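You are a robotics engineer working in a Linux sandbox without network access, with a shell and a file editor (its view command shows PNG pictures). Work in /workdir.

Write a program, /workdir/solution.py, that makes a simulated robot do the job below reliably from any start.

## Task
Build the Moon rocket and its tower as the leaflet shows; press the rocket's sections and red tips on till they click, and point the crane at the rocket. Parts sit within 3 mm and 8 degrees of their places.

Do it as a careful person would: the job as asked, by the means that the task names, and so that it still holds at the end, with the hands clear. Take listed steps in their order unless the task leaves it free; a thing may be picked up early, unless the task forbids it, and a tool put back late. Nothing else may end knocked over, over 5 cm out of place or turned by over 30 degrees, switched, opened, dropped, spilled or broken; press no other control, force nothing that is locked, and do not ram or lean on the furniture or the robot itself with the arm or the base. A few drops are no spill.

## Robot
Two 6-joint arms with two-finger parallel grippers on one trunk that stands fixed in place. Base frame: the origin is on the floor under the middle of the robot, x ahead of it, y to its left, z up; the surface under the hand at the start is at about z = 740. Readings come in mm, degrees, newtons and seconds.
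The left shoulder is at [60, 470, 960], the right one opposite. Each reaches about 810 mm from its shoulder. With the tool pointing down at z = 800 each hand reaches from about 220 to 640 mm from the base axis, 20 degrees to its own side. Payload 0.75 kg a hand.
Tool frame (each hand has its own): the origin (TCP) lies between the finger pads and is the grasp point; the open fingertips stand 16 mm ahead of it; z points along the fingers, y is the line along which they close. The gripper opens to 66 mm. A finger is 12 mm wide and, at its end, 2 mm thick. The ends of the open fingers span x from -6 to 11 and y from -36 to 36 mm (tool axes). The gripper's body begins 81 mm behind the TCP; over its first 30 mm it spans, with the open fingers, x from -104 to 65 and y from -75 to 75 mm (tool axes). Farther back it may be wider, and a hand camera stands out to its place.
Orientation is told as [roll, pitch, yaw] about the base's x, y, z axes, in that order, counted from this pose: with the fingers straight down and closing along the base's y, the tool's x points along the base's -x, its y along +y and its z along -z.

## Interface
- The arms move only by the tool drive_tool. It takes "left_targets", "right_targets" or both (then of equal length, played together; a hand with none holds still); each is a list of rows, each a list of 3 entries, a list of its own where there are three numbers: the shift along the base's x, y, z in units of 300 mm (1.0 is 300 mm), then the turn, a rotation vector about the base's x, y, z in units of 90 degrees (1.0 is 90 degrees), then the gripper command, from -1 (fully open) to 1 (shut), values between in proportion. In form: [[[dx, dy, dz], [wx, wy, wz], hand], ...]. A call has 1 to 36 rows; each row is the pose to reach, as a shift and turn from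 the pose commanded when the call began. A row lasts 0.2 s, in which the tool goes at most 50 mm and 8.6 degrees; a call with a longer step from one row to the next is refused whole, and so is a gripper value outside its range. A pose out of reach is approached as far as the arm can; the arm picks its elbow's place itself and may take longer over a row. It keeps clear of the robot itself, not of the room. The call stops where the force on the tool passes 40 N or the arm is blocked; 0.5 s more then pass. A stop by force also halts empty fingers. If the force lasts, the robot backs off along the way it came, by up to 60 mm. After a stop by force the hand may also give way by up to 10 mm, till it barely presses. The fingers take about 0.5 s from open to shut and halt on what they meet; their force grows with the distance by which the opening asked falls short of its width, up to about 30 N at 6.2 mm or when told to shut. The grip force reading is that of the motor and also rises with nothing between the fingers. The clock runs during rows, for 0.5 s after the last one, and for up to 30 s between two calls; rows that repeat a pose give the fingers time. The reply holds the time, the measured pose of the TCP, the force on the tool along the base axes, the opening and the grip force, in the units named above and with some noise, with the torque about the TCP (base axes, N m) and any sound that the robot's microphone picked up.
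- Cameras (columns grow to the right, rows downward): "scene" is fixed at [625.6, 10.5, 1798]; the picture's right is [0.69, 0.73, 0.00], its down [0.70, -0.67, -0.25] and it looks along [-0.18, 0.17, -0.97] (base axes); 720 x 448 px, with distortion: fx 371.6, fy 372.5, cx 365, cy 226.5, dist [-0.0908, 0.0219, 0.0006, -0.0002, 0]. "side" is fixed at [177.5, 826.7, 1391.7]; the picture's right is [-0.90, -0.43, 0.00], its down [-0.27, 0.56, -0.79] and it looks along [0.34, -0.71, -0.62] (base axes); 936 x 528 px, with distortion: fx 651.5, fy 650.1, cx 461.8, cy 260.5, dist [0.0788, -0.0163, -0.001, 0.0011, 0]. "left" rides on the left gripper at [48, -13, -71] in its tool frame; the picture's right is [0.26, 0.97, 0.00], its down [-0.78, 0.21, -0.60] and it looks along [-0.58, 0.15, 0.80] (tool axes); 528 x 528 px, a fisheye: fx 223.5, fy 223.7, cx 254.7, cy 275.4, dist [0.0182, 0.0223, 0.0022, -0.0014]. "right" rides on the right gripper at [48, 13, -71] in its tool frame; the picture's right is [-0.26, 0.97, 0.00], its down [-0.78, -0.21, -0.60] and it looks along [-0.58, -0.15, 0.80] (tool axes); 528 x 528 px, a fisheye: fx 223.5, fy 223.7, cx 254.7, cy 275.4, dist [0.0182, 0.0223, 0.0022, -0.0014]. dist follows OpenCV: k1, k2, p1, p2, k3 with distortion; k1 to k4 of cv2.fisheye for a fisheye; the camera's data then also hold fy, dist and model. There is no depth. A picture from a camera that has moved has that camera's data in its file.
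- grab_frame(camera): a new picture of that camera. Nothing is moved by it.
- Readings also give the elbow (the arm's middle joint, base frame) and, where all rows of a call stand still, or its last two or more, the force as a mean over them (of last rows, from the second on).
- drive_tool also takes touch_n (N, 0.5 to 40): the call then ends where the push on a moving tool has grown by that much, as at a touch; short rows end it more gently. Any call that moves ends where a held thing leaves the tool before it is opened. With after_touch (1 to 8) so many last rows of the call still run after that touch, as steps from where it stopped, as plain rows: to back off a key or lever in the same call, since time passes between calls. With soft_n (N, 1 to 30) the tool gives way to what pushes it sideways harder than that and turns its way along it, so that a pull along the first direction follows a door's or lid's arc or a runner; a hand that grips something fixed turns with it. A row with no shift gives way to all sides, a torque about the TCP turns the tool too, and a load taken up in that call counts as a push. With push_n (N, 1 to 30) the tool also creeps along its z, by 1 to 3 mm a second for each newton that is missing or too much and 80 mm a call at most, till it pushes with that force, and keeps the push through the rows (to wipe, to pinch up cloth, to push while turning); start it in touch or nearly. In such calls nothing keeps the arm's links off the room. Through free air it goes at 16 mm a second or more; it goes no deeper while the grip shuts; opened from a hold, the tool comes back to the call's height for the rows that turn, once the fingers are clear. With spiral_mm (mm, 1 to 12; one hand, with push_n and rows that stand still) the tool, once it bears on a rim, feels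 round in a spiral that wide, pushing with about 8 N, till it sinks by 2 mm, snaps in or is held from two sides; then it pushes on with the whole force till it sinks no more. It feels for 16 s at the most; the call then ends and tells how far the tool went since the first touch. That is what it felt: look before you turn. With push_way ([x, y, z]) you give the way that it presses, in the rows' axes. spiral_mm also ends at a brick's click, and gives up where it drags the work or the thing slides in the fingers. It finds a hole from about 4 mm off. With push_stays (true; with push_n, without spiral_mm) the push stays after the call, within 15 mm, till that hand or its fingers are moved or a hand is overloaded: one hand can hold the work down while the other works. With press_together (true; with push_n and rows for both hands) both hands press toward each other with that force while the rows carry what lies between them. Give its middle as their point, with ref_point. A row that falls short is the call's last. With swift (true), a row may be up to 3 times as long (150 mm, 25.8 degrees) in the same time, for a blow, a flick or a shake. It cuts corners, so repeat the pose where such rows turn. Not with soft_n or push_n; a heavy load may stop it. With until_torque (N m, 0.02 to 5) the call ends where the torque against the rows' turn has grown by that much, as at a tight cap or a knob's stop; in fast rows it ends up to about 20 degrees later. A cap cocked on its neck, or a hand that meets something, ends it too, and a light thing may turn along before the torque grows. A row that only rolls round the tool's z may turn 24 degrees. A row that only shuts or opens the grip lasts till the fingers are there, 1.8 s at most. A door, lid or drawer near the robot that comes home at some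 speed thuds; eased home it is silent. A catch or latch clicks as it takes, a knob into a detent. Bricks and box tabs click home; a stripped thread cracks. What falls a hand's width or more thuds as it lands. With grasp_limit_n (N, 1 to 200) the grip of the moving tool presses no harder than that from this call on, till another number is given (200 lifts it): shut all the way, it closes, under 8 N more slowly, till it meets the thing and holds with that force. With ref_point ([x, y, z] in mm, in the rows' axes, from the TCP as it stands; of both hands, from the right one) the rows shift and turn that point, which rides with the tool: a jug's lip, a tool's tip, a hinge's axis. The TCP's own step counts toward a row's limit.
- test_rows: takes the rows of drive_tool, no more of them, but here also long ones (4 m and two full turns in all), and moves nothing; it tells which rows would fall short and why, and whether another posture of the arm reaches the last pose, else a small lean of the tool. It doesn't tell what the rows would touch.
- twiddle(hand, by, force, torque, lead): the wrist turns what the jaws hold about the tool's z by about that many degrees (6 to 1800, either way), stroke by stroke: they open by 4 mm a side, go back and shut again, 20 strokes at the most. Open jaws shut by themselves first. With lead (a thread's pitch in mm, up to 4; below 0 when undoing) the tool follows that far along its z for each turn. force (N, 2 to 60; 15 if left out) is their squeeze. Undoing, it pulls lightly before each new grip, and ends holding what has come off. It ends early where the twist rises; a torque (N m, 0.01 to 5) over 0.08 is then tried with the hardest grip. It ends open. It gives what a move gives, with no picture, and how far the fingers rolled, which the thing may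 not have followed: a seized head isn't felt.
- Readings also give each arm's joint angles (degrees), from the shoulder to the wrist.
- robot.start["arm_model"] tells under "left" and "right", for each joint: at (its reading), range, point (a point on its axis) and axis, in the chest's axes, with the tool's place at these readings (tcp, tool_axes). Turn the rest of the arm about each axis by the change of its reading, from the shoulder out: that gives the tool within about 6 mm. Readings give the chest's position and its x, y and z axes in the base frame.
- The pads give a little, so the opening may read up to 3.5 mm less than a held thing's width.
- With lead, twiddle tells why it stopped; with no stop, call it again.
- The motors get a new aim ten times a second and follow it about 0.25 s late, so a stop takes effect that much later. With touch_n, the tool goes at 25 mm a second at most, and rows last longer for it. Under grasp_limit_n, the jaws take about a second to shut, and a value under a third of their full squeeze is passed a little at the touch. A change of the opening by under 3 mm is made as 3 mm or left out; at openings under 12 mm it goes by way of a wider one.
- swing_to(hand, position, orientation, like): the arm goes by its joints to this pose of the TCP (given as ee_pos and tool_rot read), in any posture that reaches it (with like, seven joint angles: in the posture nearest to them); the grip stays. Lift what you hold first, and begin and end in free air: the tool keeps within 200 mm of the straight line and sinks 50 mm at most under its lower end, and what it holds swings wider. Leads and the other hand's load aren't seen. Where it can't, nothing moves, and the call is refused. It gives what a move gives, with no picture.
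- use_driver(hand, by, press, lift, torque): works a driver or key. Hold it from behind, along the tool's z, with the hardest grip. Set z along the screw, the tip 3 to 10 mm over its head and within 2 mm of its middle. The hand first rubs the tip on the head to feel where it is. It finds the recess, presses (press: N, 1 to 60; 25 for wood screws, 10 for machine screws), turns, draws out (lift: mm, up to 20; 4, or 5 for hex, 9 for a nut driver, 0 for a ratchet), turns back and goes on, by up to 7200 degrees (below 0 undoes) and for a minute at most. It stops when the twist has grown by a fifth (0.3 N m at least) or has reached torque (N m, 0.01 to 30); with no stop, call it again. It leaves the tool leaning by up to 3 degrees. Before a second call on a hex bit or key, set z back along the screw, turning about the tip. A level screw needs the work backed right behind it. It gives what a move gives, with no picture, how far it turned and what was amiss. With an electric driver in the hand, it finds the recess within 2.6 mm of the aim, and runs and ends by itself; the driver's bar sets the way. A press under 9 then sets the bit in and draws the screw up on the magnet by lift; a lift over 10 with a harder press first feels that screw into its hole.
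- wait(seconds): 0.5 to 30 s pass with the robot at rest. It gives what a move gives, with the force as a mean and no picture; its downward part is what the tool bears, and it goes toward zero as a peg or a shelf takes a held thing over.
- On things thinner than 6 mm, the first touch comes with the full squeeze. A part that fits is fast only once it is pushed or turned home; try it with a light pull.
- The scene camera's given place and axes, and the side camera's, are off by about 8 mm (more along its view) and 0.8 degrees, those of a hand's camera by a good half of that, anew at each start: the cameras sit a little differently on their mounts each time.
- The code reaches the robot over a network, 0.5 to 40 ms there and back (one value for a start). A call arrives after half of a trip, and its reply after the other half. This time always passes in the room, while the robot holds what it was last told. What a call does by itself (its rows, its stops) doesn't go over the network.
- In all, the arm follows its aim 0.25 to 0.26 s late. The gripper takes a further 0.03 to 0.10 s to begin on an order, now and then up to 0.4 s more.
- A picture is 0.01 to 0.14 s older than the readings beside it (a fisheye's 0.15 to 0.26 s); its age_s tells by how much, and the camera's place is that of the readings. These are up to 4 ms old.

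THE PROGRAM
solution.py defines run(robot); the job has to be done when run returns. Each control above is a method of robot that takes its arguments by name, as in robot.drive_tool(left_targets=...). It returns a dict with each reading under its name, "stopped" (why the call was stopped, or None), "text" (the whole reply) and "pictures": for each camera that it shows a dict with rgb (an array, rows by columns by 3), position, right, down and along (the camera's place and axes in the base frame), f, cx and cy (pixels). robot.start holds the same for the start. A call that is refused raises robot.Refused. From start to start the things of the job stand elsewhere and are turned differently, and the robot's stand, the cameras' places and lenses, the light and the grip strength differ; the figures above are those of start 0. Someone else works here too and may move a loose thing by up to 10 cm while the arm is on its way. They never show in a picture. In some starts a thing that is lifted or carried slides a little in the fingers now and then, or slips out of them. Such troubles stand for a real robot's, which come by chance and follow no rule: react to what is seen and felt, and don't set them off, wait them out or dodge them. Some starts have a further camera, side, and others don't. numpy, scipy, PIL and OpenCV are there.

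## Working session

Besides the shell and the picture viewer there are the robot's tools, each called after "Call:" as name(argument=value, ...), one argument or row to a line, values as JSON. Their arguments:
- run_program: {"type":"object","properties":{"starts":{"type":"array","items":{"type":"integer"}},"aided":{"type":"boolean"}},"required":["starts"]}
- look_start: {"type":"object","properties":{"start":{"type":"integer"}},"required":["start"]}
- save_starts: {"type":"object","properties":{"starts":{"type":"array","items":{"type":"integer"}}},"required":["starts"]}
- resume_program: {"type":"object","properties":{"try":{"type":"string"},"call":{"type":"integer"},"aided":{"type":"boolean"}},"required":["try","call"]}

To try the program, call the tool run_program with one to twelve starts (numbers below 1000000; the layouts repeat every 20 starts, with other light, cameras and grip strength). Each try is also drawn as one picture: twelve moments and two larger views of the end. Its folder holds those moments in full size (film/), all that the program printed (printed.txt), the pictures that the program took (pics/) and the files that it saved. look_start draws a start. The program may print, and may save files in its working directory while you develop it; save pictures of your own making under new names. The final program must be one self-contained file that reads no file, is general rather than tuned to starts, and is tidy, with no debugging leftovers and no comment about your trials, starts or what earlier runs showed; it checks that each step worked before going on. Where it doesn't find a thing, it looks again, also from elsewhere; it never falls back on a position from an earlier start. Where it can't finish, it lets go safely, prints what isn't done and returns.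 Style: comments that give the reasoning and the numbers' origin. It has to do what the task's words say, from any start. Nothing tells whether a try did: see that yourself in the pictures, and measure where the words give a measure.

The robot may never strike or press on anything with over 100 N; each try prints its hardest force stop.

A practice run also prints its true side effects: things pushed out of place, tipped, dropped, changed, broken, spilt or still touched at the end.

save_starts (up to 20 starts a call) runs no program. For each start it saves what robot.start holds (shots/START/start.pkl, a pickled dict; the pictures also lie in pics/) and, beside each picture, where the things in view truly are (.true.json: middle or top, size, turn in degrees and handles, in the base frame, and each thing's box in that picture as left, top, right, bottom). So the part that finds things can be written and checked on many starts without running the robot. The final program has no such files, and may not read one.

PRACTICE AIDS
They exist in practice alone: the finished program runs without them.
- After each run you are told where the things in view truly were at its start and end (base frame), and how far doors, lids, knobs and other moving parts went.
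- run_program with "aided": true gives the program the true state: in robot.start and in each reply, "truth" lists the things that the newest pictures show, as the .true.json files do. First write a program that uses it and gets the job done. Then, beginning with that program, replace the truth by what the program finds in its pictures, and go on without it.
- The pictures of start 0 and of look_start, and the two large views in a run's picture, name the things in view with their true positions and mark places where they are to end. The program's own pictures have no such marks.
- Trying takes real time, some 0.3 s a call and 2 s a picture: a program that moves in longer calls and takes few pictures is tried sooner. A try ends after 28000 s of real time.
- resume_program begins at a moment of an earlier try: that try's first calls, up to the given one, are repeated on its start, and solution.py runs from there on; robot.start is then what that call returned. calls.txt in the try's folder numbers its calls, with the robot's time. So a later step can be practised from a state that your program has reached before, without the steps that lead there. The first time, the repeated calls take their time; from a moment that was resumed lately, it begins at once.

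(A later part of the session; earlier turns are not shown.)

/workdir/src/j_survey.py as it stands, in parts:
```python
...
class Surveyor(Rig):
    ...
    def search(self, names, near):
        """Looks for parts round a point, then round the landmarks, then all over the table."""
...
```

View /workdir/v/a.png

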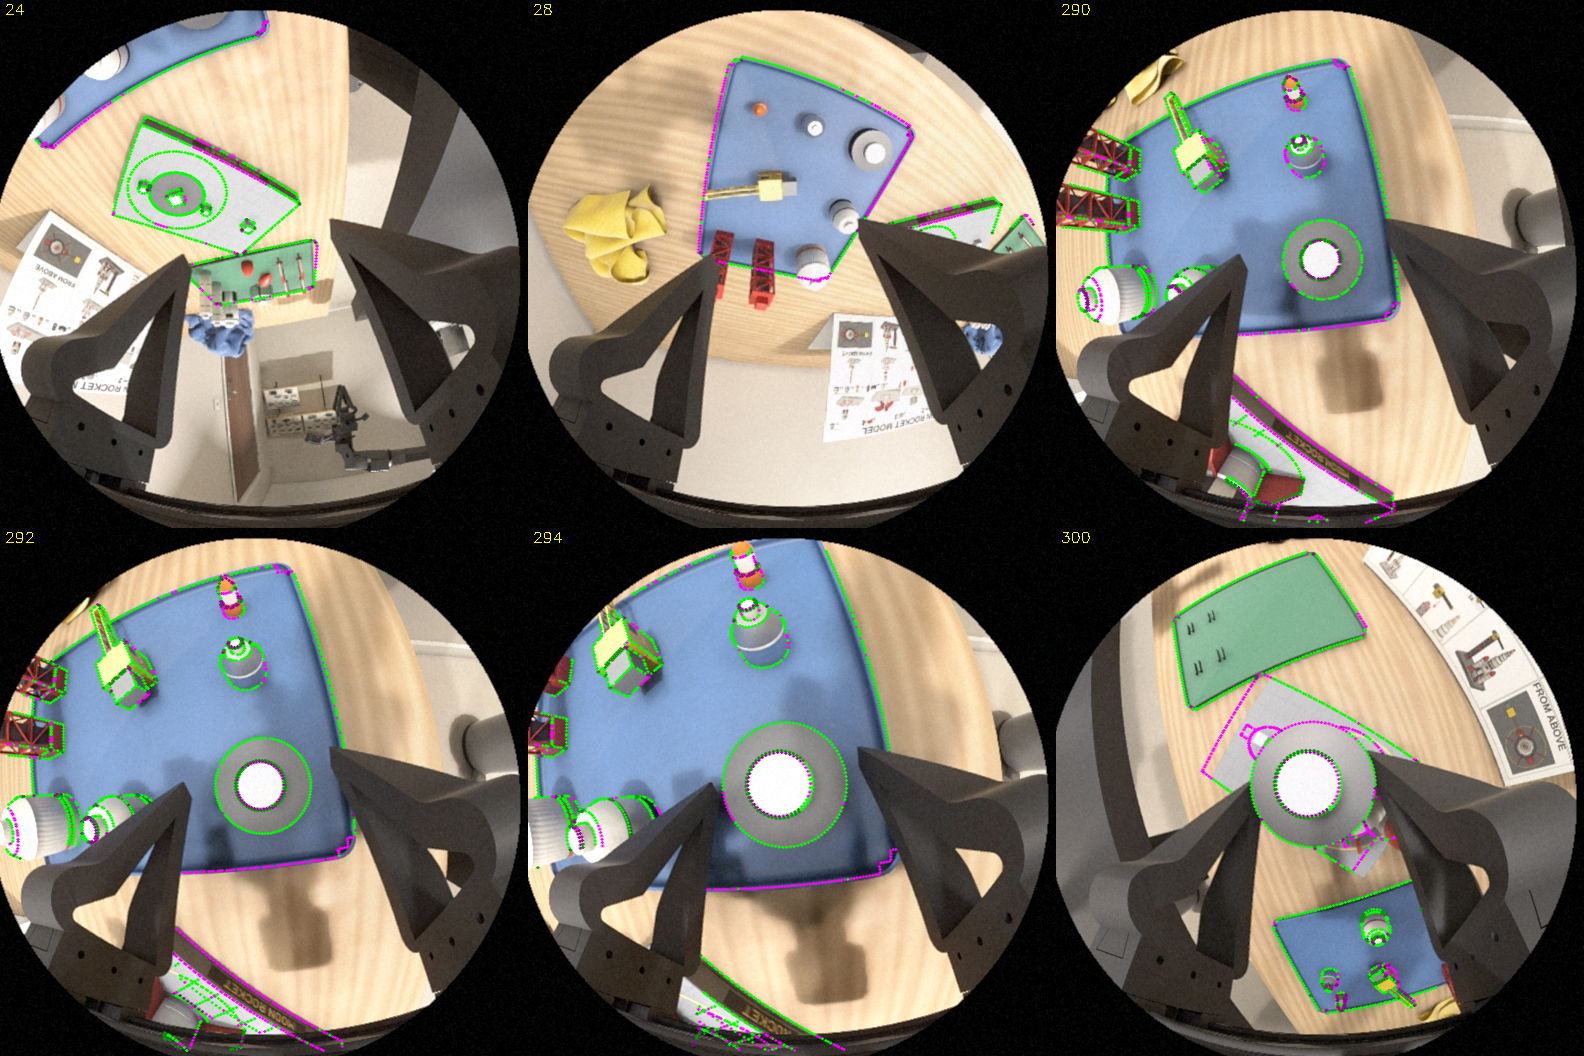

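```bash
cd /workdir && cat pr.py; python pr.py tip 035_start64 035_start73 035_start74 035_start75 | cut -c1-400; for s in 64 73 74 75; do grep -A400 "TAKE tip" runs/035_start$s/log.txt | grep -E "TAKE tip|grip 0 -> 1" | cut -c1-150 | head -6; done; python - <<'E'
import re,glob
for f in sorted(glob.glob('runs/03[2345]*/log.txt')):
    r=[(int(l.split()[0]),float(m[1]),int(m[2])) for l in open(f) if ' look ' in l for m in [re.search(r' p (\d\.\d+)/(\d+)',l)] if m]
    print(f,len(r),[x for x in r if x[1]<.6 and x[2]>100][:14], 'small',sum(x[1]<.6 and 40<x[2]<=100 for x in r))
E
```

```text
"""per part: presses as force(height|stray)"""
import re,sys
for run in sys.argv[2:]:
    print('==',run); cur=None; out=[]
    for l in open(f'runs/{run}/log.txt'):
        if 'TAKE' in l:
            if cur: out.append(cur)
            w=l.split(); cur=w[0]+' '+w[3]+re.search(r'tilt (\S+)',l).group(1)+('' if 'to [' not in l else '(relay)')+':'
        elif cur is None: continue
        elif 'heard' in l: cur+=' <%s>'%re.search(r'heard[^\']*',l).group(0)[7:30]
        elif 'stopped' in l: cur+=' STOP'
        elif 'PRESS_HOME' in l: cur+=' SH'
        elif 'MISHAP' in l: cur+=' MISHAP'
        elif 'stir' in l: cur+=' s'
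        elif 'bear' in l:
            m=re.search(r'bear (\d+).*off \[([^\]]*)\]',l); p=[float(x) for x in m.group(2).split()]
            if len(cur)<330: cur+=' %s(%.1f|%.1f)'%(m.group(1),p[2],(p[0]**2+p[1]**2)**.5)
    out.append(cur)
    for c in out:
        if c and re.search(sys.argv[1],c) and not c.endswith(':'): print(c)
== 035_start64
279 tip105: SH 4(-1.0|0.4) 8(-1.1|0.2) 12(-1.4|0.1) <snap> 16(-2.1|0.9) 8(-1.9|0.7) 0(0.3|0.6)
310 tip24: 4(6.2|1.0) 4(6.2|1.0) 4(6.3|1.3) 8(6.2|1.0) 8(6.1|0.7) 8(6.1|0.7) 0(7.0|1.6) s 4(5.1|0.8) 4(5.1|0.7) 4(5.0|0.8) 8(4.7|0.4) 0(4.9|1.0) 4(5.2|0.6) 8(3.2|0.9) 0(3.2|1.2) SH 4(-0.2|0.1) 8(-0.4|0.9) 8(0.0|1.4) 8(-0.0|1.3) 12(-0.3|0.6) <snap> 16(-1.5|0.3) 8(-1.1|1.0) 0(-0.7|2.3)
== 035_start73
210 tip62: SH 4(-0.0|0.2) 8(-0.2|0.1) 12(-0.3|0.8) 12(-0.3|1.0) 12(-0.3|1.1) 16(-0.3|0.9) 16(-0.4|0.9) 16(-0.3|0.8) <snap> 20(-1.4|0.5) 12(-1.2|0.3) 4(-1.1|0.4) 0(0.5|0.9)
246 tip34: SH 4(0.1|0.5) 8(0.0|0.9) 8(0.0|0.9) 8(0.1|1.1) 12(0.0|0.3) 16(-0.0|0.7) 16(-0.0|0.7) 16(-0.0|0.8) 20(-0.2|0.5) <snap> 24(-1.2|1.2) 16(-1.2|0.8) 8(-0.8|1.1) 0(0.6|2.4)
== 035_start74
207 tip62: 4(5.9|0.9) 4(5.6|0.6) 8(5.0|0.4) 0(5.8|0.8) s 4(5.1|1.2) 4(5.8|0.4) 8(5.8|0.5) 0(6.1|0.6) SH 4(-0.2|0.6) 8(-0.4|0.4) 12(-0.4|0.3) 16(-0.4|0.3) <snap> 20(-1.1|0.5) 12(-1.1|0.4) 4(-1.2|0.4) 0(-0.6|0.1)
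257 tip0: SH 4(8.6|2.0) STOP 4(8.8|1.7) 4(9.0|0.2) 8(8.8|1.0) 8(8.8|1.1) 8(8.8|1.5) 12(8.7|0.4) 16(8.6|0.4) <snap> 20(7.9|0.5) 12(7.9|0.2) 4(7.9|0.1) 0(8.6|0.7)
== 035_start75
245 tip90: 4(6.9|0.7) 8(2.5|0.9) 0(5.6|0.5) s SH 4(-0.5|0.2) 8(-0.6|0.4) 12(-0.7|0.4) 16(-0.8|0.2) 20(-1.0|0.4) <snap> 24(-1.9|0.2) 16(-1.8|0.2) 8(-1.6|0.4) 0(-0.0|0.6)
284 tip34: SH 4(-2.9|1.5) 4(-4.0|1.7) 4(-4.2|1.6) 8(-8.1|2.3) 8(-13.5|3.0) 8(-18.9|3.3) 0(-18.1|2.7) 4(0.0|0.8) 4(0.0|0.5) 8(0.4|1.9) 8(0.4|1.8) 8(0.4|0.8) 12(0.2|0.4) 16(0.2|0.6) 20(-0.1|0.7) <snap> 20(-1.1|0.3) 12(-1.0|0.4) 4(-0.8|0.4) 0(0.6|1.2)
 279   522 TAKE tip [557. 264. 759.] lean 109 left tilt 105 grip [ 0.  0. 13.] to red tip
 301   561   grip 0 -> 17.6 17.5 [-0.8 -0.   1. ]
 310   573 TAKE tip [532. 209. 744.] lean 0 left tilt 24 grip [ 0.  0. 13.] to red tip
 352   639   grip 0 -> 17.6 18.1 [ 0.1  0.6 -0.4]
 537   946   grip 0 -> 13.7 24.2 [ 0.2 -1.   0.6]
 210   418 TAKE tip [421. 327. 757.] lean 99 left tilt 62 grip [ 0.  0. 13.] to red tip
 246   476 TAKE tip [432. 255. 744.] lean 0 left tilt 34 grip [ 0.  0. 13.] to red tip
 269   514   grip 0 -> 17.6 16.7 [ 0.5 -0.  -0.4]
 207   404 TAKE tip [405. 356. 757.] lean 100 left tilt 62 grip [ 0.  0. 13.] to red tip
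 246   478   grip 0 -> 16.9 19.3 [1.3 0.6 0.4]
 257   492 TAKE tip [391. 305. 744.] lean 0 left tilt 0 grip [ 0.  0. 13.] to red tip
 276   531   grip 0 -> 16.1 18.7 [ 0.9 -0.   3.9]
 464   832   grip 0 -> 13.8 20.0 [ 0.2 -0.1 -0. ]
 490   884   grip 0 -> 13.9 18.8 [-0.1 -0.1 -0.3]
 245   514 TAKE tip [418. 250. 759.] lean 105 left tilt 90 grip [ 0.  0. 13.] to red tip
 272   573   grip 0 -> 18.9 19.5 [-0.1 -0.2  0.3]
 284   588 TAKE tip [421. 173. 744.] lean 0 left tilt 34 grip [ 0.  0. 13.] to red tip
 307   625   grip 0 -> 17.4 16.9 [ 1.4 -2.2  1.3]
 323   645   grip 0 -> 18.9 18.8 [ 1.2 -0.6  0.1]
 524   977   grip 0 -> 14.1 20.1 [ 0.9 -0.3 -0.7]
runs/032_start48/log.txt 189 [(289, 0.55, 142), (295, 0.58, 128), (432, 0.54, 242), (434, 0.44, 175), (434, 0.44, 175), (438, 0.47, 224), (438, 0.47, 224), (658, 0.54, 244), (705, 0.54, 112)] small 5
runs/032_start49/log.txt 149 [(76, 0.59, 124), (76, 0.59, 124), (475, 0.52, 109), (637, 0.57, 139), (676, 0.55, 164), (681, 0.59, 187)] small 5
runs/032_start50/log.txt 109 [(248, 0.39, 150), (252, 0.5, 203)] small 0
runs/032_start51/log.txt 156 [(312, 0.56, 160), (320, 0.45, 108), (570, 0.46, 234), (575, 0.42, 290), (580, 0.21, 263), (582, 0.15, 246), (584, 0.16, 203), (588, 0.16, 239)] small 3
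runs/033_start60/log.txt 228 [(101, 0.38, 111), (101, 0.38, 111), (506, 0.46, 208), (511, 0.58, 136), (544, 0.56, 210), (607, 0.39, 134), (701, 0.27, 146), (705, 0.25, 114), (707, 0.32, 170), (755, 0.37, 153)] small 8
runs/033_start64/log.txt 173 [(534, 0.57, 110), (534, 0.57, 110), (683, 0.32, 106)] small 2
runs/033_start70/log.txt 132 [(491, 0.57, 122), (497, 0.5, 117), (527, 0.53, 343), (529, 0.46, 343), (529, 0.46, 343), (535, 0.52, 318), (584, 0.42, 192), (586, 0.37, 181), (588, 0.33, 149), (592, 0.45, 168)] small 7
runs/033_start72/log.txt 153 [(598, 0.56, 116)] small 0
runs/035_start64/log.txt 118 [(621, 0.55, 225), (626, 0.53, 251), (631, 0.55, 199), (633, 0.48, 177), (635, 0.37, 124), (639, 0.54, 120)] small 3
runs/035_start73/log.txt 141 [(172, 0.45, 145), (175, 0.52, 183), (250, 0.58, 196), (290, 0.39, 188), (292, 0.37, 157), (300, 0.48, 177), (302, 0.47, 188), (323, 0.45, 190), (323, 0.44, 195), (350, 0.43, 234), (375, 0.43, 228), (402, 0.43, 226), (431, 0.38, 217), (469, 0.31, 217)] small 3
runs/035_start74/log.txt 130 [(489, 0.59, 165), (489, 0.59, 165), (528, 0.56, 299)] small 1
runs/035_start75/log.txt 122 [(342, 0.41, 246), (443, 0.46, 168), (445, 0.44, 153), (582, 0.54, 312), (584, 0.56, 298), (594, 0.53, 305)] small 6
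```

```bash
cd /workdir && cat src/c_models.py src/i_steps.py
```

```text
# ------------------------------------------------------------------ the kit
# Dimensions are measured from pictures of the kit. A part's origin is the middle of its foot.

TABLE_Z, TRAY_FLOOR, PAD_TOP = 740.0, 4.0, 22.0
WORK_AREA = (200.0, -650.0), (800.0, 650.0)  # the corners of what the arms can reach of the table
ROCKET_X, TOWER_X, BOOSTER_OFFSET = 40.0, -75.0, 44.5  # along the pad's length
FIN_RADIUS = 41.2  # from the rocket's axis to the middle of a fin whose rail is in its slot


def round_peg(z0, z1, radius, bevel=0.8):
    return lathe((z0, radius), (z1 - bevel, radius, "white"), (z1, radius - bevel, "white"))


def square_peg(z0, z1, half, paint, place=np.eye(4)):
    rings = (half, z0), (half, z1 - 1), (half - 1, z1)
    return Hull(apply(place, [(a * r, b * r, z) for a in (-1, 1) for b in (-1, 1) for r, z in rings]), paint)


def pad_shape():
    z = PAD_TOP
    solids = [box(-114, 114, -74.3, 74.3, 0, z, "slate", "grey"), Cone(z, z + 0.02, 36.7, 36.7, "slate", x=ROCKET_X),
              Hull(apply(upright(ROCKET_X, 0, z, 45), box(-9.1, 9.1, -9.1, 9.1, 0, 9.9, "white").corners), "white"),
              box(TOWER_X - 7, TOWER_X + 7, -7, 7, z, z + 11.9, "white")]
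    solids += [Cone(z, z + 11.9, 5.9, 5.9, "white", x=ROCKET_X + side * BOOSTER_OFFSET) for side in (-1, 1)]
    lines = [(*circle(ROCKET_X, 0, z, 65.8), YELLOW_LINE)]
    lines += [(*segment((k * 230 / 12, -71, z), (k * 230 / 12, 71, z), 4), DARK_LINE) for k in range(-5, 6)]
    lines += [(*segment((-111, k * 150 / 8, z), (111, k * 150 / 8, z), 4), DARK_LINE) for k in range(-3, 4)]
    return Shape(solids, lines, doubt=0.25)


def tray_shape(paint):
    solids = [box(-136, 136, -106, 106, 0.6, TRAY_FLOOR, paint)]
    for yaw, (out, along) in zip((0, 90, 180, 270), ((140, 110), (110, 140)) * 2):
        rim = (out - 0.6, 0.5), (out - 0.2, 8.6), (out - 3.5, 8.6), (out - 5, 0.5)
        solids.append(Hull(apply(turn("z", yaw), [(x, side * (along - 11), z) for x, z in rim for side in (-1, 1)]), paint))
    return Shape(solids, rounded=True, doubt=0.7)


def leaflet_shape():
    """A card that faces its -x and leans back by 22 degrees against a prop."""
    return Shape([Hull([(x, y, z) for y in (-215, 215) for x, z in ((0, 0), (111, 275), (150, 0))], "white")])


def stand_shape():
    """The plate that both arms are bolted to."""
    return Shape([box(-400, 185, -650, 650, 700, 835, "unknown")])


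def tail_shape():
    """The four T-slots are drawn as dark inlays."""
    solids = lathe((0, 30.1), (32.2, 30.1, "mirror"), (34.2, 28.1, "mirror", "white")) + round_peg(34.2, 43.1, 12.1)
    neck = [(x, y, z) for y in (-2.33, 2.33) for x, z in ((18.4, 0), (30.12, 0), (30.12, 32.2), (28.1, 34.22), (18.4, 34.22))]
    for yaw in (0, 90, 180, 270):
        solids += [box(13.8, 18.4, -4.3, 4.3, 33, 34.22, "slot", yaw=yaw), Hull(apply(turn("z", yaw), neck), "slot")]
    return Shape(solids)


def fin_shape():
    plate = [(x, y, z) for y in (-1.9, 1.9) for x, z in ((-23.1, 0), (27.1, 0), (27.1, 16.9), (5.2, 33.2), (-23.1, 33.2))]
    return Shape([Hull(plate, "red"), box(-27.1, -23.1, -3.9, 3.9, 0, 33.2, "red")])


def tower_shape():
    return Shape([box(-13.2, 13.2, -13.2, 13.2, z0, z1, paint)
                  for z0, z1, paint in ((0, 14, "red"), (14, 97.3, "lattice"), (97.3, 100.2, "red"))]
                 + [square_peg(100.2, 112, 6.9, "red")])


def crane_shape():
    return Shape([box(-13, 13, -13, 13, 0, 29.8, "yellow"), box(-29.9, -13, -8.8, 8.8, 14.4, 28.5, "grey"),
                  box(13, 79.3, -4.2, 4.2, 20.4, 29, "yellow")])


def finger_shapes(side):
    """The blade and the knuckle of a finger, from its inner face at the tip; side is the sign of its y."""
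    def blade(z):
        back = 16 - z
        return [(x, side * y, z) for x in (7.4 + 0.198 * back, -2.4 - 0.354 * back)
                for y in (0.25 + 0.095 * back, 2.2 + 0.428 * back)]

    knuckle = [(x, side * y, z) for y in (5.5, 31)
               for x, z in ((19, -37), (29, -43), (31, -53), (26, -63), (22, -85), (-26, -85), (-30, -54), (10, -54))]
    return Shape([Hull(blade(16) + blade(-55), "hand")], rounded=True), Shape([Hull(knuckle, "hand")])


FINGERS = {side: finger_shapes(side) for side in (-1, 1)}
# The outline of the last 12 mm of a blade, seen along the line of closing.
FINGER_END = np.array([(x, 0, z) for points, _ in FINGERS[1][0].solids[0].creases for x, _, z in points if z > 4])
RAIL = Shape([box(-35, 20, -80, 80, -103, -74, "hand")])  # what the fingers slide on
SHAPES = {
    "tail": tail_shape(),
    "fin": fin_shape(),
    "first": Shape(lathe((0, 25.1), (75.7, 25.1, "white"), (80.4, 25.1, "mirror", "white")) + round_peg(80.4, 89.3, 11.9)),
    "booster": Shape(lathe((0, 13), (12.6, 13, "mirror"), (99.1, 13, "white")) + round_peg(99.1, 106.9, 7),
                     [(*circle(0, 0, z, 13), DARK_LINE) for z in (35.6, 59.7, 83.8)]),
    "tip": Shape(lathe((0, 13), *((z, r, "red") for z, r in ((7, 13), (13, 12.5), (19, 11.1), (24.5, 9.1), (28.5, 6.7),
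                                                              (32, 4), (34.5, 1)))), rounded=True),
    "ring": Shape(lathe((0, 25.1), (16.2, 25.1, "black", "slate")) + round_peg(16.2, 25.2, 12.1)),
    "second": Shape(lathe((0, 25.1), (8.6, 25.1, "white"), (13.2, 25.1, "orange"), (44.4, 25.1, "white"), (56.6, 17.6, "white"))
                    + round_peg(56.6, 65.4, 9)),
    "third": Shape(lathe((0, 17.5), (7, 17.5, "black"), (28.1, 17.5, "white"), (39.6, 12.6, "white")) + round_peg(39.6, 47.4, 7),
                   [(*circle(0, 0, 25.9, 17.5), DARK_LINE)]),
    "capsule": Shape(lathe((0, 12.5), (17.6, 12.5, "mirror"), (27.3, 7.4, "mirror", "steel")) + round_peg(27.3, 33.9, 3.7, 0.5)),
    "escape": Shape(lathe((0, 7.4), (11.2, 7.4, "orange")) + lathe((11.2, 5.8), (23.9, 5.8, "white"), (32.5, 1.2, "orange"))),
    "tower": tower_shape(),
    "crane": crane_shape(),
}
# ------------------------------------------------------------------ the leaflet

class Step:
    """One part's place: its pose on the part of an earlier step (base; None is the pad).

    entry is the height above that place at which the part first meets its peg or slot,
    and aside how far along the base's x it must keep from that place on its way down."""

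    def __init__(self, title, name, base, local, entry, clicks=False, aside=0.0):
        self.title, self.name, self.base, self.local = title, name, base, local
        self.entry, self.clicks, self.aside = entry, clicks, aside
        self.part, self.fast = None, False  # what is in this place, and whether it has clicked

    def ground(self, pad):
        return self.base.part if self.base else pad

    def station(self, pad):
        return Station(self.ground(pad).T @ self.local, self.entry + 8, self)


def leaflet_steps():
    """The leaflet's steps in its order; the steps within one inner list may come in any order."""
    tail = Step("tail section", "tail", None, upright(ROCKET_X, 0, PAD_TOP, 45), 9.9)
    fins = [Step("fin", "fin", tail, turn("z", yaw) @ shift(FIN_RADIUS), 34.2) for yaw in (0, 90, 180, 270)]
    first = Step("first stage", "first", tail, shift(z=34.2), 8.9, True)
    # A booster stands only 1.4 mm from the tail, and would land on its rim if it came straight down.
    boosters = [Step("booster", "booster", None, shift(ROCKET_X + side * BOOSTER_OFFSET, 0, PAD_TOP), 11.9, aside=side * 7)
                for side in (-1, 1)]
    tips = [Step("red tip", "tip", booster, shift(z=99.1), 7.8, True) for booster in boosters]
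    ring = Step("black ring", "ring", first, shift(z=80.4), 8.9, True)
    second = Step("second stage", "second", ring, shift(z=16.2), 9.0, True)
    third = Step("third stage", "third", second, shift(z=56.6), 8.8, True)
    capsule = Step("capsule", "capsule", third, shift(z=39.6), 7.8, True)
    escape = Step("escape tower", "escape", capsule, shift(z=27.3), 6.6, True)
    lower = Step("lower tower section", "tower", None, shift(TOWER_X, 0, PAD_TOP), 11.9)
    upper = Step("upper tower section", "tower", lower, shift(z=100.2), 11.8)
    crane = Step("crane", "crane", upper, shift(z=100.2), 11.8)  # its jib is along the pad's x, toward the rocket
    return [[tail], fins, [first], boosters, tips, [ring], [second], [third], [capsule], [escape], [lower], [upper], [crane]]


def rehearse(outlines, pad, trays, loose, obstacles):
    """What each step would cost with the pad at some place, worked out on copies of the parts; 20 stands for no way."""
    loose = [Body(part.name, part.shape, part.T) for part in loose]
    bodies, costs = [pad, *trays, *loose, *obstacles], []
    for group in leaflet_steps():
        while goals := [step.station(pad) for step in group if step.part is None]:
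            cost, leg, part = next_carry(outlines, [pad, *trays], bodies, loose, goals)
            goal = leg.goal if leg else goals[0]
            goal.step.part, part.T = part, goal.T
            loose.remove(part)
            costs.append(min(cost, 20))
    return np.array(costs)
```

```bash
cd /workdir && grep -n '"tip"' old/src_033/*.py | cut -c1-220; cat src/g_plan.py
```

```text
old/src_033/c_models.py:96:    "tip": Shape(lathe((0, 13), *((z, r, "red") for z, r in ((7, 13), (13, 12.5), (19, 11.1), (24.5, 9.1), (28.5, 6.7),
old/src_033/g_plan.py:36:    Kind("tip", ROUND, 26, [(0, 13)], force=19, neck=(23, 14)),  # a thin shell: the full squeeze of 30 N can shatter it
old/src_033/i_steps.py:29:    tips = [Step("red tip", "tip", booster, shift(z=99.1), 7.8, True) for booster in boosters]
# ------------------------------------------------------------------ planning

GRIP_POINT = shift(2, 0, 6)  # the middle of the pads' ends, in the tool's frame
FINGER_GAP = 8.0  # between each open finger and the part: thrice the usual error of an approach
STRETCH = 0.983  # of the arm's length; the elbow is then bent by 21 degrees
ROUND = 15  # a round part is tried at headings this far apart


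class Kind:
    """How the parts of one shape are handled.

    period is the turn that leaves the shape the same, width its size between the fingers,
    grips the points (x, z) for the middle of the pads, headings the ways that the hand may face; force is the grip (N).
    neck is the height of a shoulder that the fingertips can push on, and their opening there."""

    def __init__(self, name, period, width, grips, headings=(0,), force=24, neck=None):
        self.name, self.shape, self.period, self.width = name, SHAPES[name], period, width
        self.force, self.neck = force, neck
        self.opening = min(OPEN, width + 2 * FINGER_GAP)
        self.skin = self.shape.skin(6)
        self.spins = np.array([turn("z", angle) for angle in range(0, 360, period)])
        tilts = [sign * tilt for tilt in (12, 24, 34, 43, 49, 54, 62, 75, 90, 105) for sign in (1, -1)] + [0]
        # The first grip is the surest, and an upright hand sees the pad best and presses straightest.
        options = [(0.2 * rank, grip, heading) for rank, grip in enumerate(grips) for heading in headings]
        options = list(itertools.product(options, tilts))
        self.holds = np.array([upright(x, 0, z, heading) @ turn("y", -tilt) @ TOOL_DOWN @ inverse(GRIP_POINT)
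                               for (_, (x, z), heading), tilt in options])
        self.costs = np.array([cost + 0.4 * (tilt / 45) ** 2 for (cost, _, _), tilt in options])


KINDS = {kind.name: kind for kind in (
    Kind("tail", 90, 60.2, [(0, 23)], range(0, 90, ROUND)),
    Kind("fin", 360, 3.8, [(4, 25), (10, 22), (16, 18)], (0, 180), force=200),
    Kind("first", ROUND, 50.2, [(0, 60), (0, 70)], neck=(80.4, 27)),
    Kind("booster", ROUND, 26, [(0, 80), (0, 91)]),
    Kind("tip", ROUND, 26, [(0, 13)], force=19, neck=(18, 0)),  # a thin shell: the full squeeze of 30 N can shatter it
    Kind("ring", ROUND, 50.2, [(0, 14)], neck=(16.2, 27)),
    Kind("second", ROUND, 50.2, [(0, 34)], neck=(56.6, 21)),
    Kind("third", ROUND, 35, [(0, 21)], neck=(39.6, 17)),
    Kind("capsule", ROUND, 25, [(0, 15)], neck=(27.3, 10)),
    Kind("escape", ROUND, 14.8, [(0, 14)], neck=(11.2, 9.5)),
    Kind("tower", 90, 26.4, [(0, 80), (0, 92)]),
    Kind("crane", 360, 26, [(0, 19), (-7, 20), (-13, 21), (-19, 21)], (0, 180)),
)}


class Outline:
    """An arm's hand and forearm as points, to measure how much room they have.

    Room is the distance from the nearest thing as a share of what is comfortable:
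    5 mm for the fingers and what they carry, 15 mm for the rest, whose size is less well known."""

    LEAST = 0.4

    def __init__(self, arm):
        self.arm = arm
        y = -13 * arm.side
        self.body = Shape([box(*span, "hand") for span in (
            (-35, 25, -80, 80, -103, -72), (-30, 30, -20, 20, -135, -103),  # the fingers' rail, the motor
            (25, 63, y - 12, y + 12, -95, -75),  # the camera
            (-122, -77, -22, 22, -142, -92), (-77, -30, -22, 22, -142, -100),  # an unused camera, its bracket
            (-45, 25, -40, 40, -220, -135))]).skin(9)  # the wrist
        blade, knuckle = FINGERS[1]
        self.finger = np.vstack([blade.skin(4), knuckle.skin(8)])
        self.forearm = Shape([box(0, arm.chain.fore, -30, 30, -30, 30, "hand")]).skin(20)

    def room(self, q, opening, bodies, load=np.zeros((0, 3)), between=None):
        """The room at the joint angles q. load are points that ride with the tool, between a body amid the fingers."""
        joints, axes, _ = self.arm.chain.frames(q + self.arm.error[:6])
        finger = self.finger + (0, opening / 2, 0)
        points = np.vstack([apply(self.arm.tool_at(q), np.vstack([finger, finger * (1, -1, 1), load, self.body])),
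                            apply(pose(joints[2], np.c_[axes[3], axes[1], np.cross(axes[3], axes[1])]), self.forearm)])
        comfort = np.where(np.arange(len(points)) < 2 * len(finger) + len(load), 5.0, 15.0)
        room = ((points[:, 2] - TABLE_Z) / comfort).min()
        if between:
            room = min(room, between.distance(points[comfort > 5]).min() / 10)
        for body in bodies:
            local = apply(inverse(body.T), points)
            near = np.all((local > body.shape.low - 45) & (local < body.shape.high + 45), axis=1)
            if near.any():
                room = min(room, (body.shape.distance(local[near]) / comfort[near]).min())
        return room


def strain(arm, tools):
    """How awkward tool poses are for an arm: 0 for an easy one, inf for one that it can't take."""
    q, stretch = arm.angles(tools), arm.chain.stretch(tools)
    # What lies just beyond a comfortable stretch is reached by leaning the hand; that lifts the upper arm too.
    q[..., 1] -= np.radians(300) * np.clip(stretch - STRETCH, 0, 0.012)
    spare = np.degrees(np.minimum(q - arm.chain.limits[:, 0], arm.chain.limits[:, 1] - q))
    roll, pitch, spin = np.moveaxis(np.degrees(q[..., 3:]), -1, 0)
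    # A straight elbow or wrist is singular: small shifts of the tool then need large turns.
    cost = (np.maximum(stretch - 0.9, 0) / 0.065) ** 3 + (np.maximum(stretch - STRETCH, 0) / 0.005) ** 2 \
        + (np.maximum(32 - pitch, 0) / 12) ** 2 + 0.5 * (roll / 90) ** 2 + 0.3 * (spin / 150) ** 2
    possible = (stretch < 1.008) & (stretch > 0.4) & (pitch > 14) & np.all(spare > (5, 1.5, 2, 12, 5, 12), axis=-1)
    return np.where(possible, cost, np.inf)


def leaned(arm, tool, pivot):
    """The tool's pose, leaned about a point toward the shoulder if the arm would be too straight.

    3.5 degrees is what the play of a peg or slot takes while it is only just entered."""
    wrist = arm.chain.wrist(tool)
    excess = norm(wrist) * (1 - STRETCH / arm.chain.stretch(tool))
    axis = np.cross(wrist, wrist + arm.chain.shoulder - pivot) * (1, 1, 0)
    angle = np.clip(excess * norm(wrist) / (norm(axis) + 1), 0, np.radians(3.5))
    return pose(pivot, rotation(unit(axis) * angle)) @ shift(*-pivot) @ tool


def on_tiptoe(tool, height):
    """The tool's pose, shifted for the lowest corners of its fingers to be on the z axis at some height."""
    end = apply(tool, FINGER_END)
    lowest = end[:, 2].min()
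    return shift(*-end[end[:, 2] < lowest + 3, :2].mean(0), height - lowest) @ tool


class Station:
    """A pose that a part may be put at or taken from, coming straight down by rise (mm)."""

    def __init__(self, T, rise, step=None):
        self.T, self.rise, self.step = T, rise, step


class Leg:
    """The first carry of a series: an arm takes a part in this hold and puts it at a station, on its way to a goal.

    At each end, spin is the turn of the part's shape that is meant, and rise the height at which the hand is free."""

    def __init__(self, planner, series):
        take, put = series[:2]
        _, arm, hold, _ = take
        self.arm, self.hold = planner.outlines[arm].arm, planner.kind.holds[hold]
        self.station, self.goal = planner.stations[put[0]], planner.stations[series[-1][0]]
        self.spin, self.end_spin = (planner.kind.spins[end[3]] for end in (take, put))
        self.rise, self.end_rise = (planner.rises[end[0], hold, end[3]] for end in (take, put))


class Planner:
    """Finds the cheapest series of carries that brings a part to one of its goals.

    A part that no one hand can both take and fit is set down on the way and taken anew.
    Postures are priced all at once; the slow test for room is made only for those on the cheapest series."""

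    LEG_COST = 4.0  # a further carry is about as risky as the most awkward posture

    def __init__(self, outlines, part, goals, rests, bodies, chance=0.0):
        """chance adds so much at random to the costs, lest a series that has failed be tried over and over."""
        self.outlines, self.kind = outlines, KINDS[part.name]
        self.bodies = [body for body in bodies if body is not part]
        self.stations = [Station(part.T, 0)] + goals + rests
        self.goals = np.arange(len(goals)) + 1
        kind, places = self.kind, np.array([station.T for station in self.stations])
        self.tools = places[:, None, None] @ kind.spins @ kind.holds[:, None]  # station, hold, spin
        # The hand has to get high enough for the fingertips to clear the part, or for the part to clear its peg.
        tops = np.array([apply(T, kind.skin)[:, 2].max() for T in places])
        self.rises = np.maximum(tops[:, None, None] + 22 - self.tools[..., 2, 3],
                                np.array([station.rise for station in self.stations])[:, None, None])
        raised = self.tools.copy()
        raised[..., 2, 3] += self.rises
        self.costs = np.stack([np.maximum(strain(outline.arm, self.tools), strain(outline.arm, raised))
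                               for outline in outlines], 1) + kind.costs[:, None] / 2  # station, arm, hold, spin
        self.costs += chance * np.random.default_rng().random(self.costs.shape[:3])[..., None]
        for k, outline in enumerate(outlines):
            corners = outline.body[ConvexHull(outline.body).vertices]
            self.costs[:, k][(self.tools[..., 2, :3] @ corners.T).min(-1) + self.tools[..., 2, 3] < TABLE_Z + 6] = np.inf
        self.tested = np.zeros(self.costs.shape, bool)
        self.least = self.costs.min(-1)

    def test(self, index):
        station, arm, hold, spin = index
        outline, tool = self.outlines[arm], self.tools[station, hold, spin]
        part, room = Body(self.kind.name, self.kind.shape, self.stations[station].T), 1.0
        # The test begins 3 mm up, since the fingertips are meant to come close to what a low part stands on.
        for height in np.linspace(3, self.rises[station, hold, spin], 3):
            q = outline.arm.angles(leaned(outline.arm, shift(0, 0, height) @ tool, part.T[:3, 3] + (0, 0, height)))
            room = min(room, outline.room(q, self.kind.opening, self.bodies, between=part))
            if room < outline.LEAST:
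                break
        self.costs[index] += 8 * (1 - room) ** 2 if room >= outline.LEAST else np.inf
        self.tested[index] = True
        self.least[index[:3]] = self.costs[index[:3]].min()

    def cheapest(self):
        """The cost and the takes and puts (station, arm, hold, spin) of the cheapest series of up to three carries."""
        least = self.least.reshape(len(self.stations), -1)
        reached, trail, best = np.r_[0, np.full(len(least) - 1, np.inf)], [], (np.inf, [])
        for _ in range(3):
            taken = reached[:, None] + least
            put = taken.min(0) + least + self.LEG_COST
            trail.insert(0, (taken.argmin(0), put.argmin(1)))
            reached = put.min(1)
            station = self.goals[reached[self.goals].argmin()]
            if reached[station] < best[0]:
                best = reached[station], []
                for came_from, carried_by in trail:
                    way = np.unravel_index(carried_by[station], self.least.shape[1:])
                    ends = came_from[carried_by[station]], station
                    best[1][:0] = [(end, *way, self.costs[(end, *way)].argmin()) for end in ends]
                    station = ends[0]
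            reached[self.goals] = np.inf
        return best

    def plan(self):
        """What the cheapest series with room enough costs beyond one easy carry, and its first carry (or None)."""
        for _ in range(3000):
            cost, series = self.cheapest()
            untested = [index for index in series if not self.tested[index]]
            if not series:
                break
            if not untested:
                return cost - self.LEG_COST, Leg(self, series)
            for index in untested:
                self.test(index)
        return np.inf, None


def floor_under(landmarks, spots):
    """The height of the flat surface under spots (x, y), and how far each is from the nearest edge of one."""
    height, margin = np.full(len(spots), TABLE_Z), np.full(len(spots), np.inf)
    for body in landmarks:
        floor = body.shape.solids[0].corners.max(0)
        beyond = (abs((spots - body.T[:2, 3]) @ body.T[:2, :2]) - floor[:2]).max(1)
        height[beyond < 0] += floor[2]
        margin = np.minimum(margin, abs(beyond))
    return height, margin


def lattice(low, high, spacing):
    return np.stack(np.meshgrid(*(np.arange(a, b, spacing) for a, b in zip(low, high))), -1).reshape(-1, 2)


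def resting_places(landmarks, things, kind, lying=None):
    """Free, flat spots between and on the landmarks, where a part can be stood, or be laid as it lies at a pose."""
    attitudes = [turn("z", yaw) for yaw in range(0, kind.period, 30)]
    foot, wide = norm(kind.skin[kind.skin[:, 2] < 1, :2]).max(), kind.shape.radius_xy
    if lying is not None:
        centred = pose(axes=lying[:3, :3]) @ shift(*-kind.shape.middle)
        attitudes += [upright(0, 0, -apply(centred, kind.skin)[:, 2].min(), yaw) @ centred for yaw in range(0, 360, 45)]
        foot = wide = max(wide, kind.shape.radius)
    outline = ConvexHull(np.vstack([apply(body.T, body.shape.solids[0].corners)[:, :2] for body in landmarks]))
    grid = lattice(outline.min_bound, outline.max_bound, 12)
    grid = grid[(grid @ outline.equations[:, :2].T + outline.equations[:, 2]).max(1) < -foot]
    height, margin = floor_under(landmarks, grid)
    spots, flat = np.c_[grid, height], margin > foot + 10
    for body in things:
        solids = [solid for solid in body.shape.solids if solid.corners[:, 2].max() > PAD_TOP + 1] \
            if body in landmarks else body.shape.solids
        for solid, height in itertools.product(solids, (3, 10)):
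            flat &= solid.distance(apply(inverse(body.T), spots + (0, 0, height))) > wide + 14
    chosen = []
    for spot in spots[flat]:
        if all(norm(spot - other) > 30 for other in chosen):
            chosen.append(spot)
    return [Station(shift(*spot) @ attitude, 15) for spot in chosen for attitude in attitudes]


def next_carry(outlines, landmarks, bodies, loose, goals, chance=0.0):
    """The cost of the best way to any of these goals, its first carry (None if there is no way) and its part."""
    kind, plans = KINDS[goals[0].step.name], []
    for part in (part for part in loose if part.name == kind.name):
        free = [goal for goal in goals if all(other is part or norm((other.T - goal.T)[:3, 3]) > 25 for other in loose)]
        rests = resting_places(landmarks, [body for body in bodies if body is not part], kind, part.T if lies(part) else None)
        plans.append((*(Planner(outlines, part, free, rests, bodies, chance).plan() if free else (np.inf, None)), part))
    # A part that lies has the fewest ways to a place, so it gets first choice.
    return min(plans, key=lambda plan: (plan[1] is None, not lies(plan[2]), plan[0]))


def route(outline, goal, bodies):
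    """Joint angles that take the hand and its load up, across and down to a pose, or None.

    The way is as low as there is room for; where going over things won't do, it leads round them."""
    arm = outline.arm
    load = apply(arm.held.local, KINDS[arm.held.name].skin) if arm.held else np.zeros((0, 3))
    bodies = [body for body in bodies if not body.rides(arm)]

    def room(path):
        return min(outline.room(q, max(arm.width, arm.opening), bodies, load) for q in path)

    def raised(T, z):
        """T at another height, drawn in toward the shoulder where the arm would get too straight."""
        high = shift(0, 0, z - T[2, 3]) @ T
        wrist, longest = arm.chain.wrist(high), max(0.97 * (arm.chain.upper + arm.chain.fore), norm(arm.chain.wrist(T)))
        inward = max(norm(wrist[:2]) - np.sqrt(max(longest ** 2 - wrist[2] ** 2, 1)), 0)
        return shift(*-inward * unit(wrist[:2])) @ high

    ends, options = (arm.T, goal), [(0.3, None)]
    way = unit(goal[:2, 3] - arm.T[:2, 3])
    for aside, extra in itertools.product((0, 130, -130, 240, -240), (0, 20, 45, 75, 110, 150, 200, 260, 320)):
        tops = [raised(T, max(arm.T[2, 3], goal[2, 3]) + extra) for T in ends]
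        up, down = arm.line(arm.T, tops[0], 20), arm.line(tops[1], goal, 20)
        corners = [up[-1], arm.feasible(arm.angles(tops[1]))]
        if aside:
            middle = shift(-aside * way[1], aside * way[0]) @ arm.tool_at(np.mean(corners, 0))
            if strain(arm, middle) > 6:
                continue
            corners.insert(1, arm.angles(middle))
        # The arm trails its command, so it would cut the corners if their rows weren't repeated.
        across = [q for start, end in zip(corners, corners[1:]) for q in [start] + arm.sweep(start, end)]
        fine = across + [(a + b) / 2 for a, b in zip(across, across[1:])]
        # Fast travel wants more than twice the room of slow work; the ways up and down begin where it is tight.
        options.append((min(room(fine) / 2.4, room(up[1:] + down[:-1] + across[:1]) / 0.8), up + across + across[-1:] + down))
        if options[-1][0] >= 1 or (aside and max(margin for margin, _ in options) > 0.6):
            break
    return max(options, key=lambda option: option[0])[1]
```

```bash
cd /workdir && awk '$1>=296 && $1<=336' runs/035_start75/log.txt | cut -c1-200; python pr.py tip 028_* 032_start48 032_start49 032_start50 032_start51 033_start60 033_start64 033_start70 033_start72 2>/dev/null | cut -c1-330;  python pr.py tip 032_start48 032_start49 032_start50 032_start51 033_start60 033_start64 033_start70 033_start72 | sed 's/:.*SH/: SH/' | cut -c1-260
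```

```text
 296   611   look g 0.65/87 b 0.98/45 p 0.98/104 arm [-0.7 -0.3 -0.7] | tip 0.82/97 [-1.7  0.3  1.1 -0.5 -4.1  0.3] | booster 0.68/93 [-1.  -0.1 -0.6  0.   0.   0. ] part [ 2.6  1.2 30.5  0.3 -4.8  0.
 297   613   move [-1.2 -1.3  0.9] part [-1.2 -1.3 12.7  0.1 -0.1 -0.1] F [-1.8  2.6  1.2]
 298   613   look g 0.62/87 b 1.00/52 p 0.90/159 arm [-0.1 -0.  -0.3] | tip 0.83/98 [-0.4  0.   0.3 -0.  -0.9  0. ] | booster 0.45/24 [-0.  -0.1 -0.1  0.   0.   0. ] part [-0.8 -1.4 12.1  0.1 -0.9 -0.
 299   615   move [-0.6 -1.   1. ] part [-0.5 -0.9 12.3  0.2 -0.2 -0.3] F [-2.8  3.6  1.2]
 300   616   move [-0.6 -0.9 -1.1] part [-0.6 -1.  10.2  0.  -0.  -0.4] F [ 3.  -4.6  0.3]
 301   616   move [-0.2  0.2  0.5] part [-0.3  0.2 11.8  0.1  0.1  0.1] F [-0.9  0.  -1.4]
 302   619   move [ 0.3  0.7 -0.2] part [ 0.2  0.7  1.6 -0.   0.2  0.4] F [ 0.6 -0.2  1.4]
 303   620   grip 42.0 -> 42.2 0.1 [-0.  -0.1 -0.3]
 303   620  PRESS_HOME
 304   621   move [ 1.1  1.6 -1.3]  F [ 1.7 -0.2 -3.4]
 305   621   look g 0.70/90 b 1.00/53 p 0.96/158 arm [ 0.5 -0.3 -0.3] | tip 0.99/94 [ 1.2 -0.6 -0.6  0.   0.  -0. ]  
 306   622   move [1.  0.4 1.4]  F [-2.9  4.3  0.3]
 307   625   grip 0 -> 17.4 16.9 [ 1.4 -2.2  1.3]
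 308   626   grip 42.0 -> 42.5 0.0 [-0.6  0.9 -0.5]
 309   627   move [ 0.   0.3 -1.4]  F [ 5.3 -8.1  0.9]
 310   627   look g 0.70/90 b 1.00/53 p 0.90/163 arm [ 0.2 -0.1  0.9] | tip 0.92/89 [ 0.9 -0.1 -0.3  0.   0.  -0. ]  
 311   630   grip 0 -> 0.0 19.8 [-0.2 -0.8  5.3]
 312   631     bear 4 trim [0. 0.] off [-1.5 -0.3 -2.9  0.3  0.4  0.1] F [ 2.7 -4.2  2.9] w 0.0
 313   633     bear 4 trim [1.2 0.2] off [-1.7 -0.4 -4.   0.2  0.4 -0.1] F [-0.2 -0.5  0.8] w 0.0
 314   634     bear 4 trim [2.6 0.6] off [-1.6 -0.4 -4.2  0.2  0.4 -0.1] F [-2.3  2.9  1.2] w 0.0
 315   635     bear 8 trim [3.5 0.9] off [-2.3 -0.3 -8.1  0.3  0.7 -0.2] F [-0.2 -0.7  2.9] w 0.0
 316   636     bear 8 trim [3.5 1.1] off [ -3.   -0.1 -13.5   0.6   1.   -0.3] F [-1.1 -0.5  2.5] w 0.0
 317   638     bear 8 trim [3.5 1.2] off [ -3.3  -0.2 -18.9   0.5   1.1  -0.3] F [-0.7 -0.2  1.7] w 0.0
 318   639     bear 0 trim [0. 0.] off [ -1.8  -2.  -18.1  -0.    0.1  -0.2] F [ 0.3 -2.4  0.1] w 0.0
 319   640   grip 42.0 -> 41.8 0.0 [ 0.3 -0.4  0.3]
 320   642   move [-1.4 -1.3 -0.7]  F [ 0.4 -0.7 -2.5]
 321   642   look g 0.71/92 b 1.00/53 p 0.93/160 arm [-0.3  0.1 -1. ] | tip 0.98/90 [ 0.4 -0.3 -0.1  0.   0.   0. ]  
 322   643   move [ 0.1 -0.1  1. ]  F [-4.8  5.7 -1. ]
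 323   645   grip 0 -> 18.9 18.8 [ 1.2 -0.6  0.1]
 324   646     bear 4 trim [0. 0.] off [ 0.2 -0.8  0.  -0.1 -0.3 -0.3] F [ 5.  -5.4  5. ] w 18.9
 325   648     bear 4 trim [-0.1  0.6] off [-0.1 -0.5  0.  -0.2 -0.4 -0.3] F [ 3.9 -5.2  4.9] w 18.9
 326   649     bear 8 trim [-0.1  1. ] off [-1.1  1.5  0.4  0.3  0.1  0. ] F [-1.2  1.7  5.7] w 18.5
 327   650     bear 8 trim [ 0.8 -0.1] off [-1.3  1.3  0.4  0.3  0.3  0.3] F [-1.1  0.6  3.9] w 18.5
 328   652     bear 8 trim [ 1.8 -1.1] off [-0.4  0.7  0.4  0.3  0.2  0.4] F [-4.6  5.8  3.9] w 18.5
 329   653     bear 12 trim [ 2.2 -1.7] off [-0.3  0.2  0.2  0.4  0.2  0.2] F [-3.1  4.4  8.5] w 18.5
 330   654     bear 16 trim [ 2.4 -1.8] off [ 0.1 -0.6  0.2  0.6  0.4  0.4] F [-3.5  4.1 13.1] w 18.5
 331   656     bear 20 trim [ 2.3 -1.4] off [ 0.2 -0.7 -0.1  0.4  0.2  0.1] F [ 1.5 -3.  16.9] w 18.5
 332         !! ['heard: snap']
 332   657     bear 20 trim [ 2.2 -0.8] off [-0.2 -0.2 -1.1  0.4  0.3  0. ] F [ 2.3 -3.  17.3] w 18.5
 333   658     bear 12 trim [ 1.4 -0.4] off [-0.4 -0.1 -1.   0.4  0.4  0.1] F [ 0.   0.  10.1] w 18.5
 334   660     bear 4 trim [ 0.6 -0.1] off [-0.4  0.1 -0.8  0.3  0.2 -0.1] F [-0.8  2.5  4.1] w 18.5
 335   661     bear 0 trim [0. 0.] off [ 1.  -0.6  0.6  0.1 -0.3 -0.1] F [ 0.9 -2.   2.2] w 17.8
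 336   663   grip 42.0 -> 41.4 0.1 [-0.8 -0.5 -0.3]
== 028_*
== 032_start48
261 tip105: SHAP
277 tip105: SHAP
289 tip62: SH 4(-1.2|0.5) 8(-1.5|0.6) 12(-4.8|0.1) <snap> 16(-5.6|0.9) 8(-5.7|0.9) STOP 0(0.9|3.1)
317 tip12: SH 4(-0.9|1.3) 4(-1.2|1.1) 4(-1.4|1.0) 8(-2.8|0.5) 12(-3.4|0.6) <snap> 16(-4.6|0.3) 8(-4.6|0.4) STOP 0(-3.6|2.7)
== 032_start49
289 tip75: SH 4(-0.1|0.3) 8(-0.4|0.3) 12(-1.0|0.4) <snap> 16(-2.2|0.7) 8(-2.3|0.5) STOP 0(0.7|0.6)
326 tip12: SH 4(-1.7|1.9) 4(-3.1|1.7) 4(-3.0|1.2) 8(-6.6|1.5) 8(-10.2|2.5) 8(-14.4|2.9) 12(-21.6|3.0) 4(-23.8|2.7) 0(-24.9|3.3) 4(-0.1|0.7) 4(0.0|0.6) 8(-0.1|0.5) 12(-0.2|0.9) 12(-0.2|0.9) 12(-0.2|0.9) <snap> 16(-1.4|2.0) 8(-1.3|1.5) STOP 0(-0.7|1.3)
== 032_start50
== 032_start51
233 tip75: SH 4(-0.3|0.1) 8(-0.9|0.7) 12(-1.0|0.6) 16(-1.0|0.6) 20(-1.2|0.5) <snap> 24(-2.1|0.3) 16(-2.0|0.3) 8(-1.9|0.2) STOP 0(2.2|1.0)
265 tip24: SH 4(-1.3|0.7) 8(-4.1|2.0) 8(-4.8|1.0) 8(-5.2|0.8) 12(-6.0|0.6) 16(-6.3|1.3) 16(-6.8|0.4) 20(-7.3|0.5) <snap> 24(-9.0|1.4) 16(-8.9|0.3) 8(-8.6|0.5) 0(-8.1|1.2)
== 033_start60
486 tip12: SHAP
502 tip12: SH 4(0.1|0.5) 8(0.1|0.7) 8(0.1|0.4) 12(-0.1|0.4) 16(-0.2|0.6) <snap> 20(-1.2|0.3) 12(-1.2|0.4) 4(-1.1|0.3) 0(-1.1|0.6)
534 tip-34: SH 4(0.2|0.6) 8(-0.1|0.8) 8(-0.3|0.8) 8(-0.2|1.0) 12(-0.7|0.6) 16(-1.3|1.1) 16(-1.2|1.5) 16(-1.3|1.1) <snap> 20(-2.7|1.4) 12(-2.6|1.1) 4(-1.6|0.5) 0(-1.6|0.6)
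== 033_start64
491 tip105: SH 4(-2.7|0.5) 8(-3.5|0.5) 12(-3.8|0.5) 16(-4.5|0.1) <snap> 20(-5.7|0.6) 12(-5.6|0.4) 4(-5.2|0.6) STOP 0(-3.9|0.7)
526 tip34: SH STOP 4(-5.0|2.6) 4(-9.8|1.8) 4(-11.9|0.1) 8(-23.5|1.9) 0(-30.4|0.4) 4(-4.8|2.0) 4(-5.5|1.7) 4(-11.7|2.6) 8(-26.9|3.8) 0(-30.6|0.7) 4(-6.1|4.2) 4(-11.6|0.7) 4(-11.8|2.7) 8(-22.8|2.5) 0(-27.3|0.1) 4(-4.5|2.7) 4(-4.6|2.2) 4(-4.5|1.4) 8(-5.8|0.7) STO
== 033_start70
242 tip-54: SH 4(-1.2|1.4) 4(-1.2|1.2) 4(-1.2|0.4) 8(-1.7|0.3) 12(-2.1|0.4) 16(-3.2|1.0) 16(-3.7|1.4) 16(-3.8|1.3) 20(-4.8|1.5) 20(-4.9|1.5) 20(-5.2|1.5) <snap> 24(-6.6|1.3) 16(-6.4|1.4) 8(-6.2|1.4) 0(-5.6|2.2)
281 tip0: SH 4(-1.0|0.3) 8(-1.7|0.4) 12(-2.1|1.1) 12(-2.2|1.5) 12(-2.1|0.4) 16(-2.6|0.8) 16(-2.7|0.7) 16(-3.0|0.9) 20(-3.4|0.2) 24(-4.3|1.5) 24(-4.6|1.2) 24(-4.7|1.0) <snap> 28(-5.7|0.4) 20(-5.5|0.6) 12(-5.5|0.4) 4(-5.4|0.7) 0(-5.2|0.6)
== 033_start72
250 tip62: SH 4(-0.5|0.4) 8(-0.8|0.9) 8(-1.0|0.9) 8(-1.0|0.8) 12(-1.7|0.4) 16(-2.0|0.5) 20(-2.3|0.1) <snap> 24(-3.3|0.4) 16(-3.3|0.3) 8(-3.1|0.5) STOP 0(-1.3|1.8)
285 tip0: SH <snap>
```

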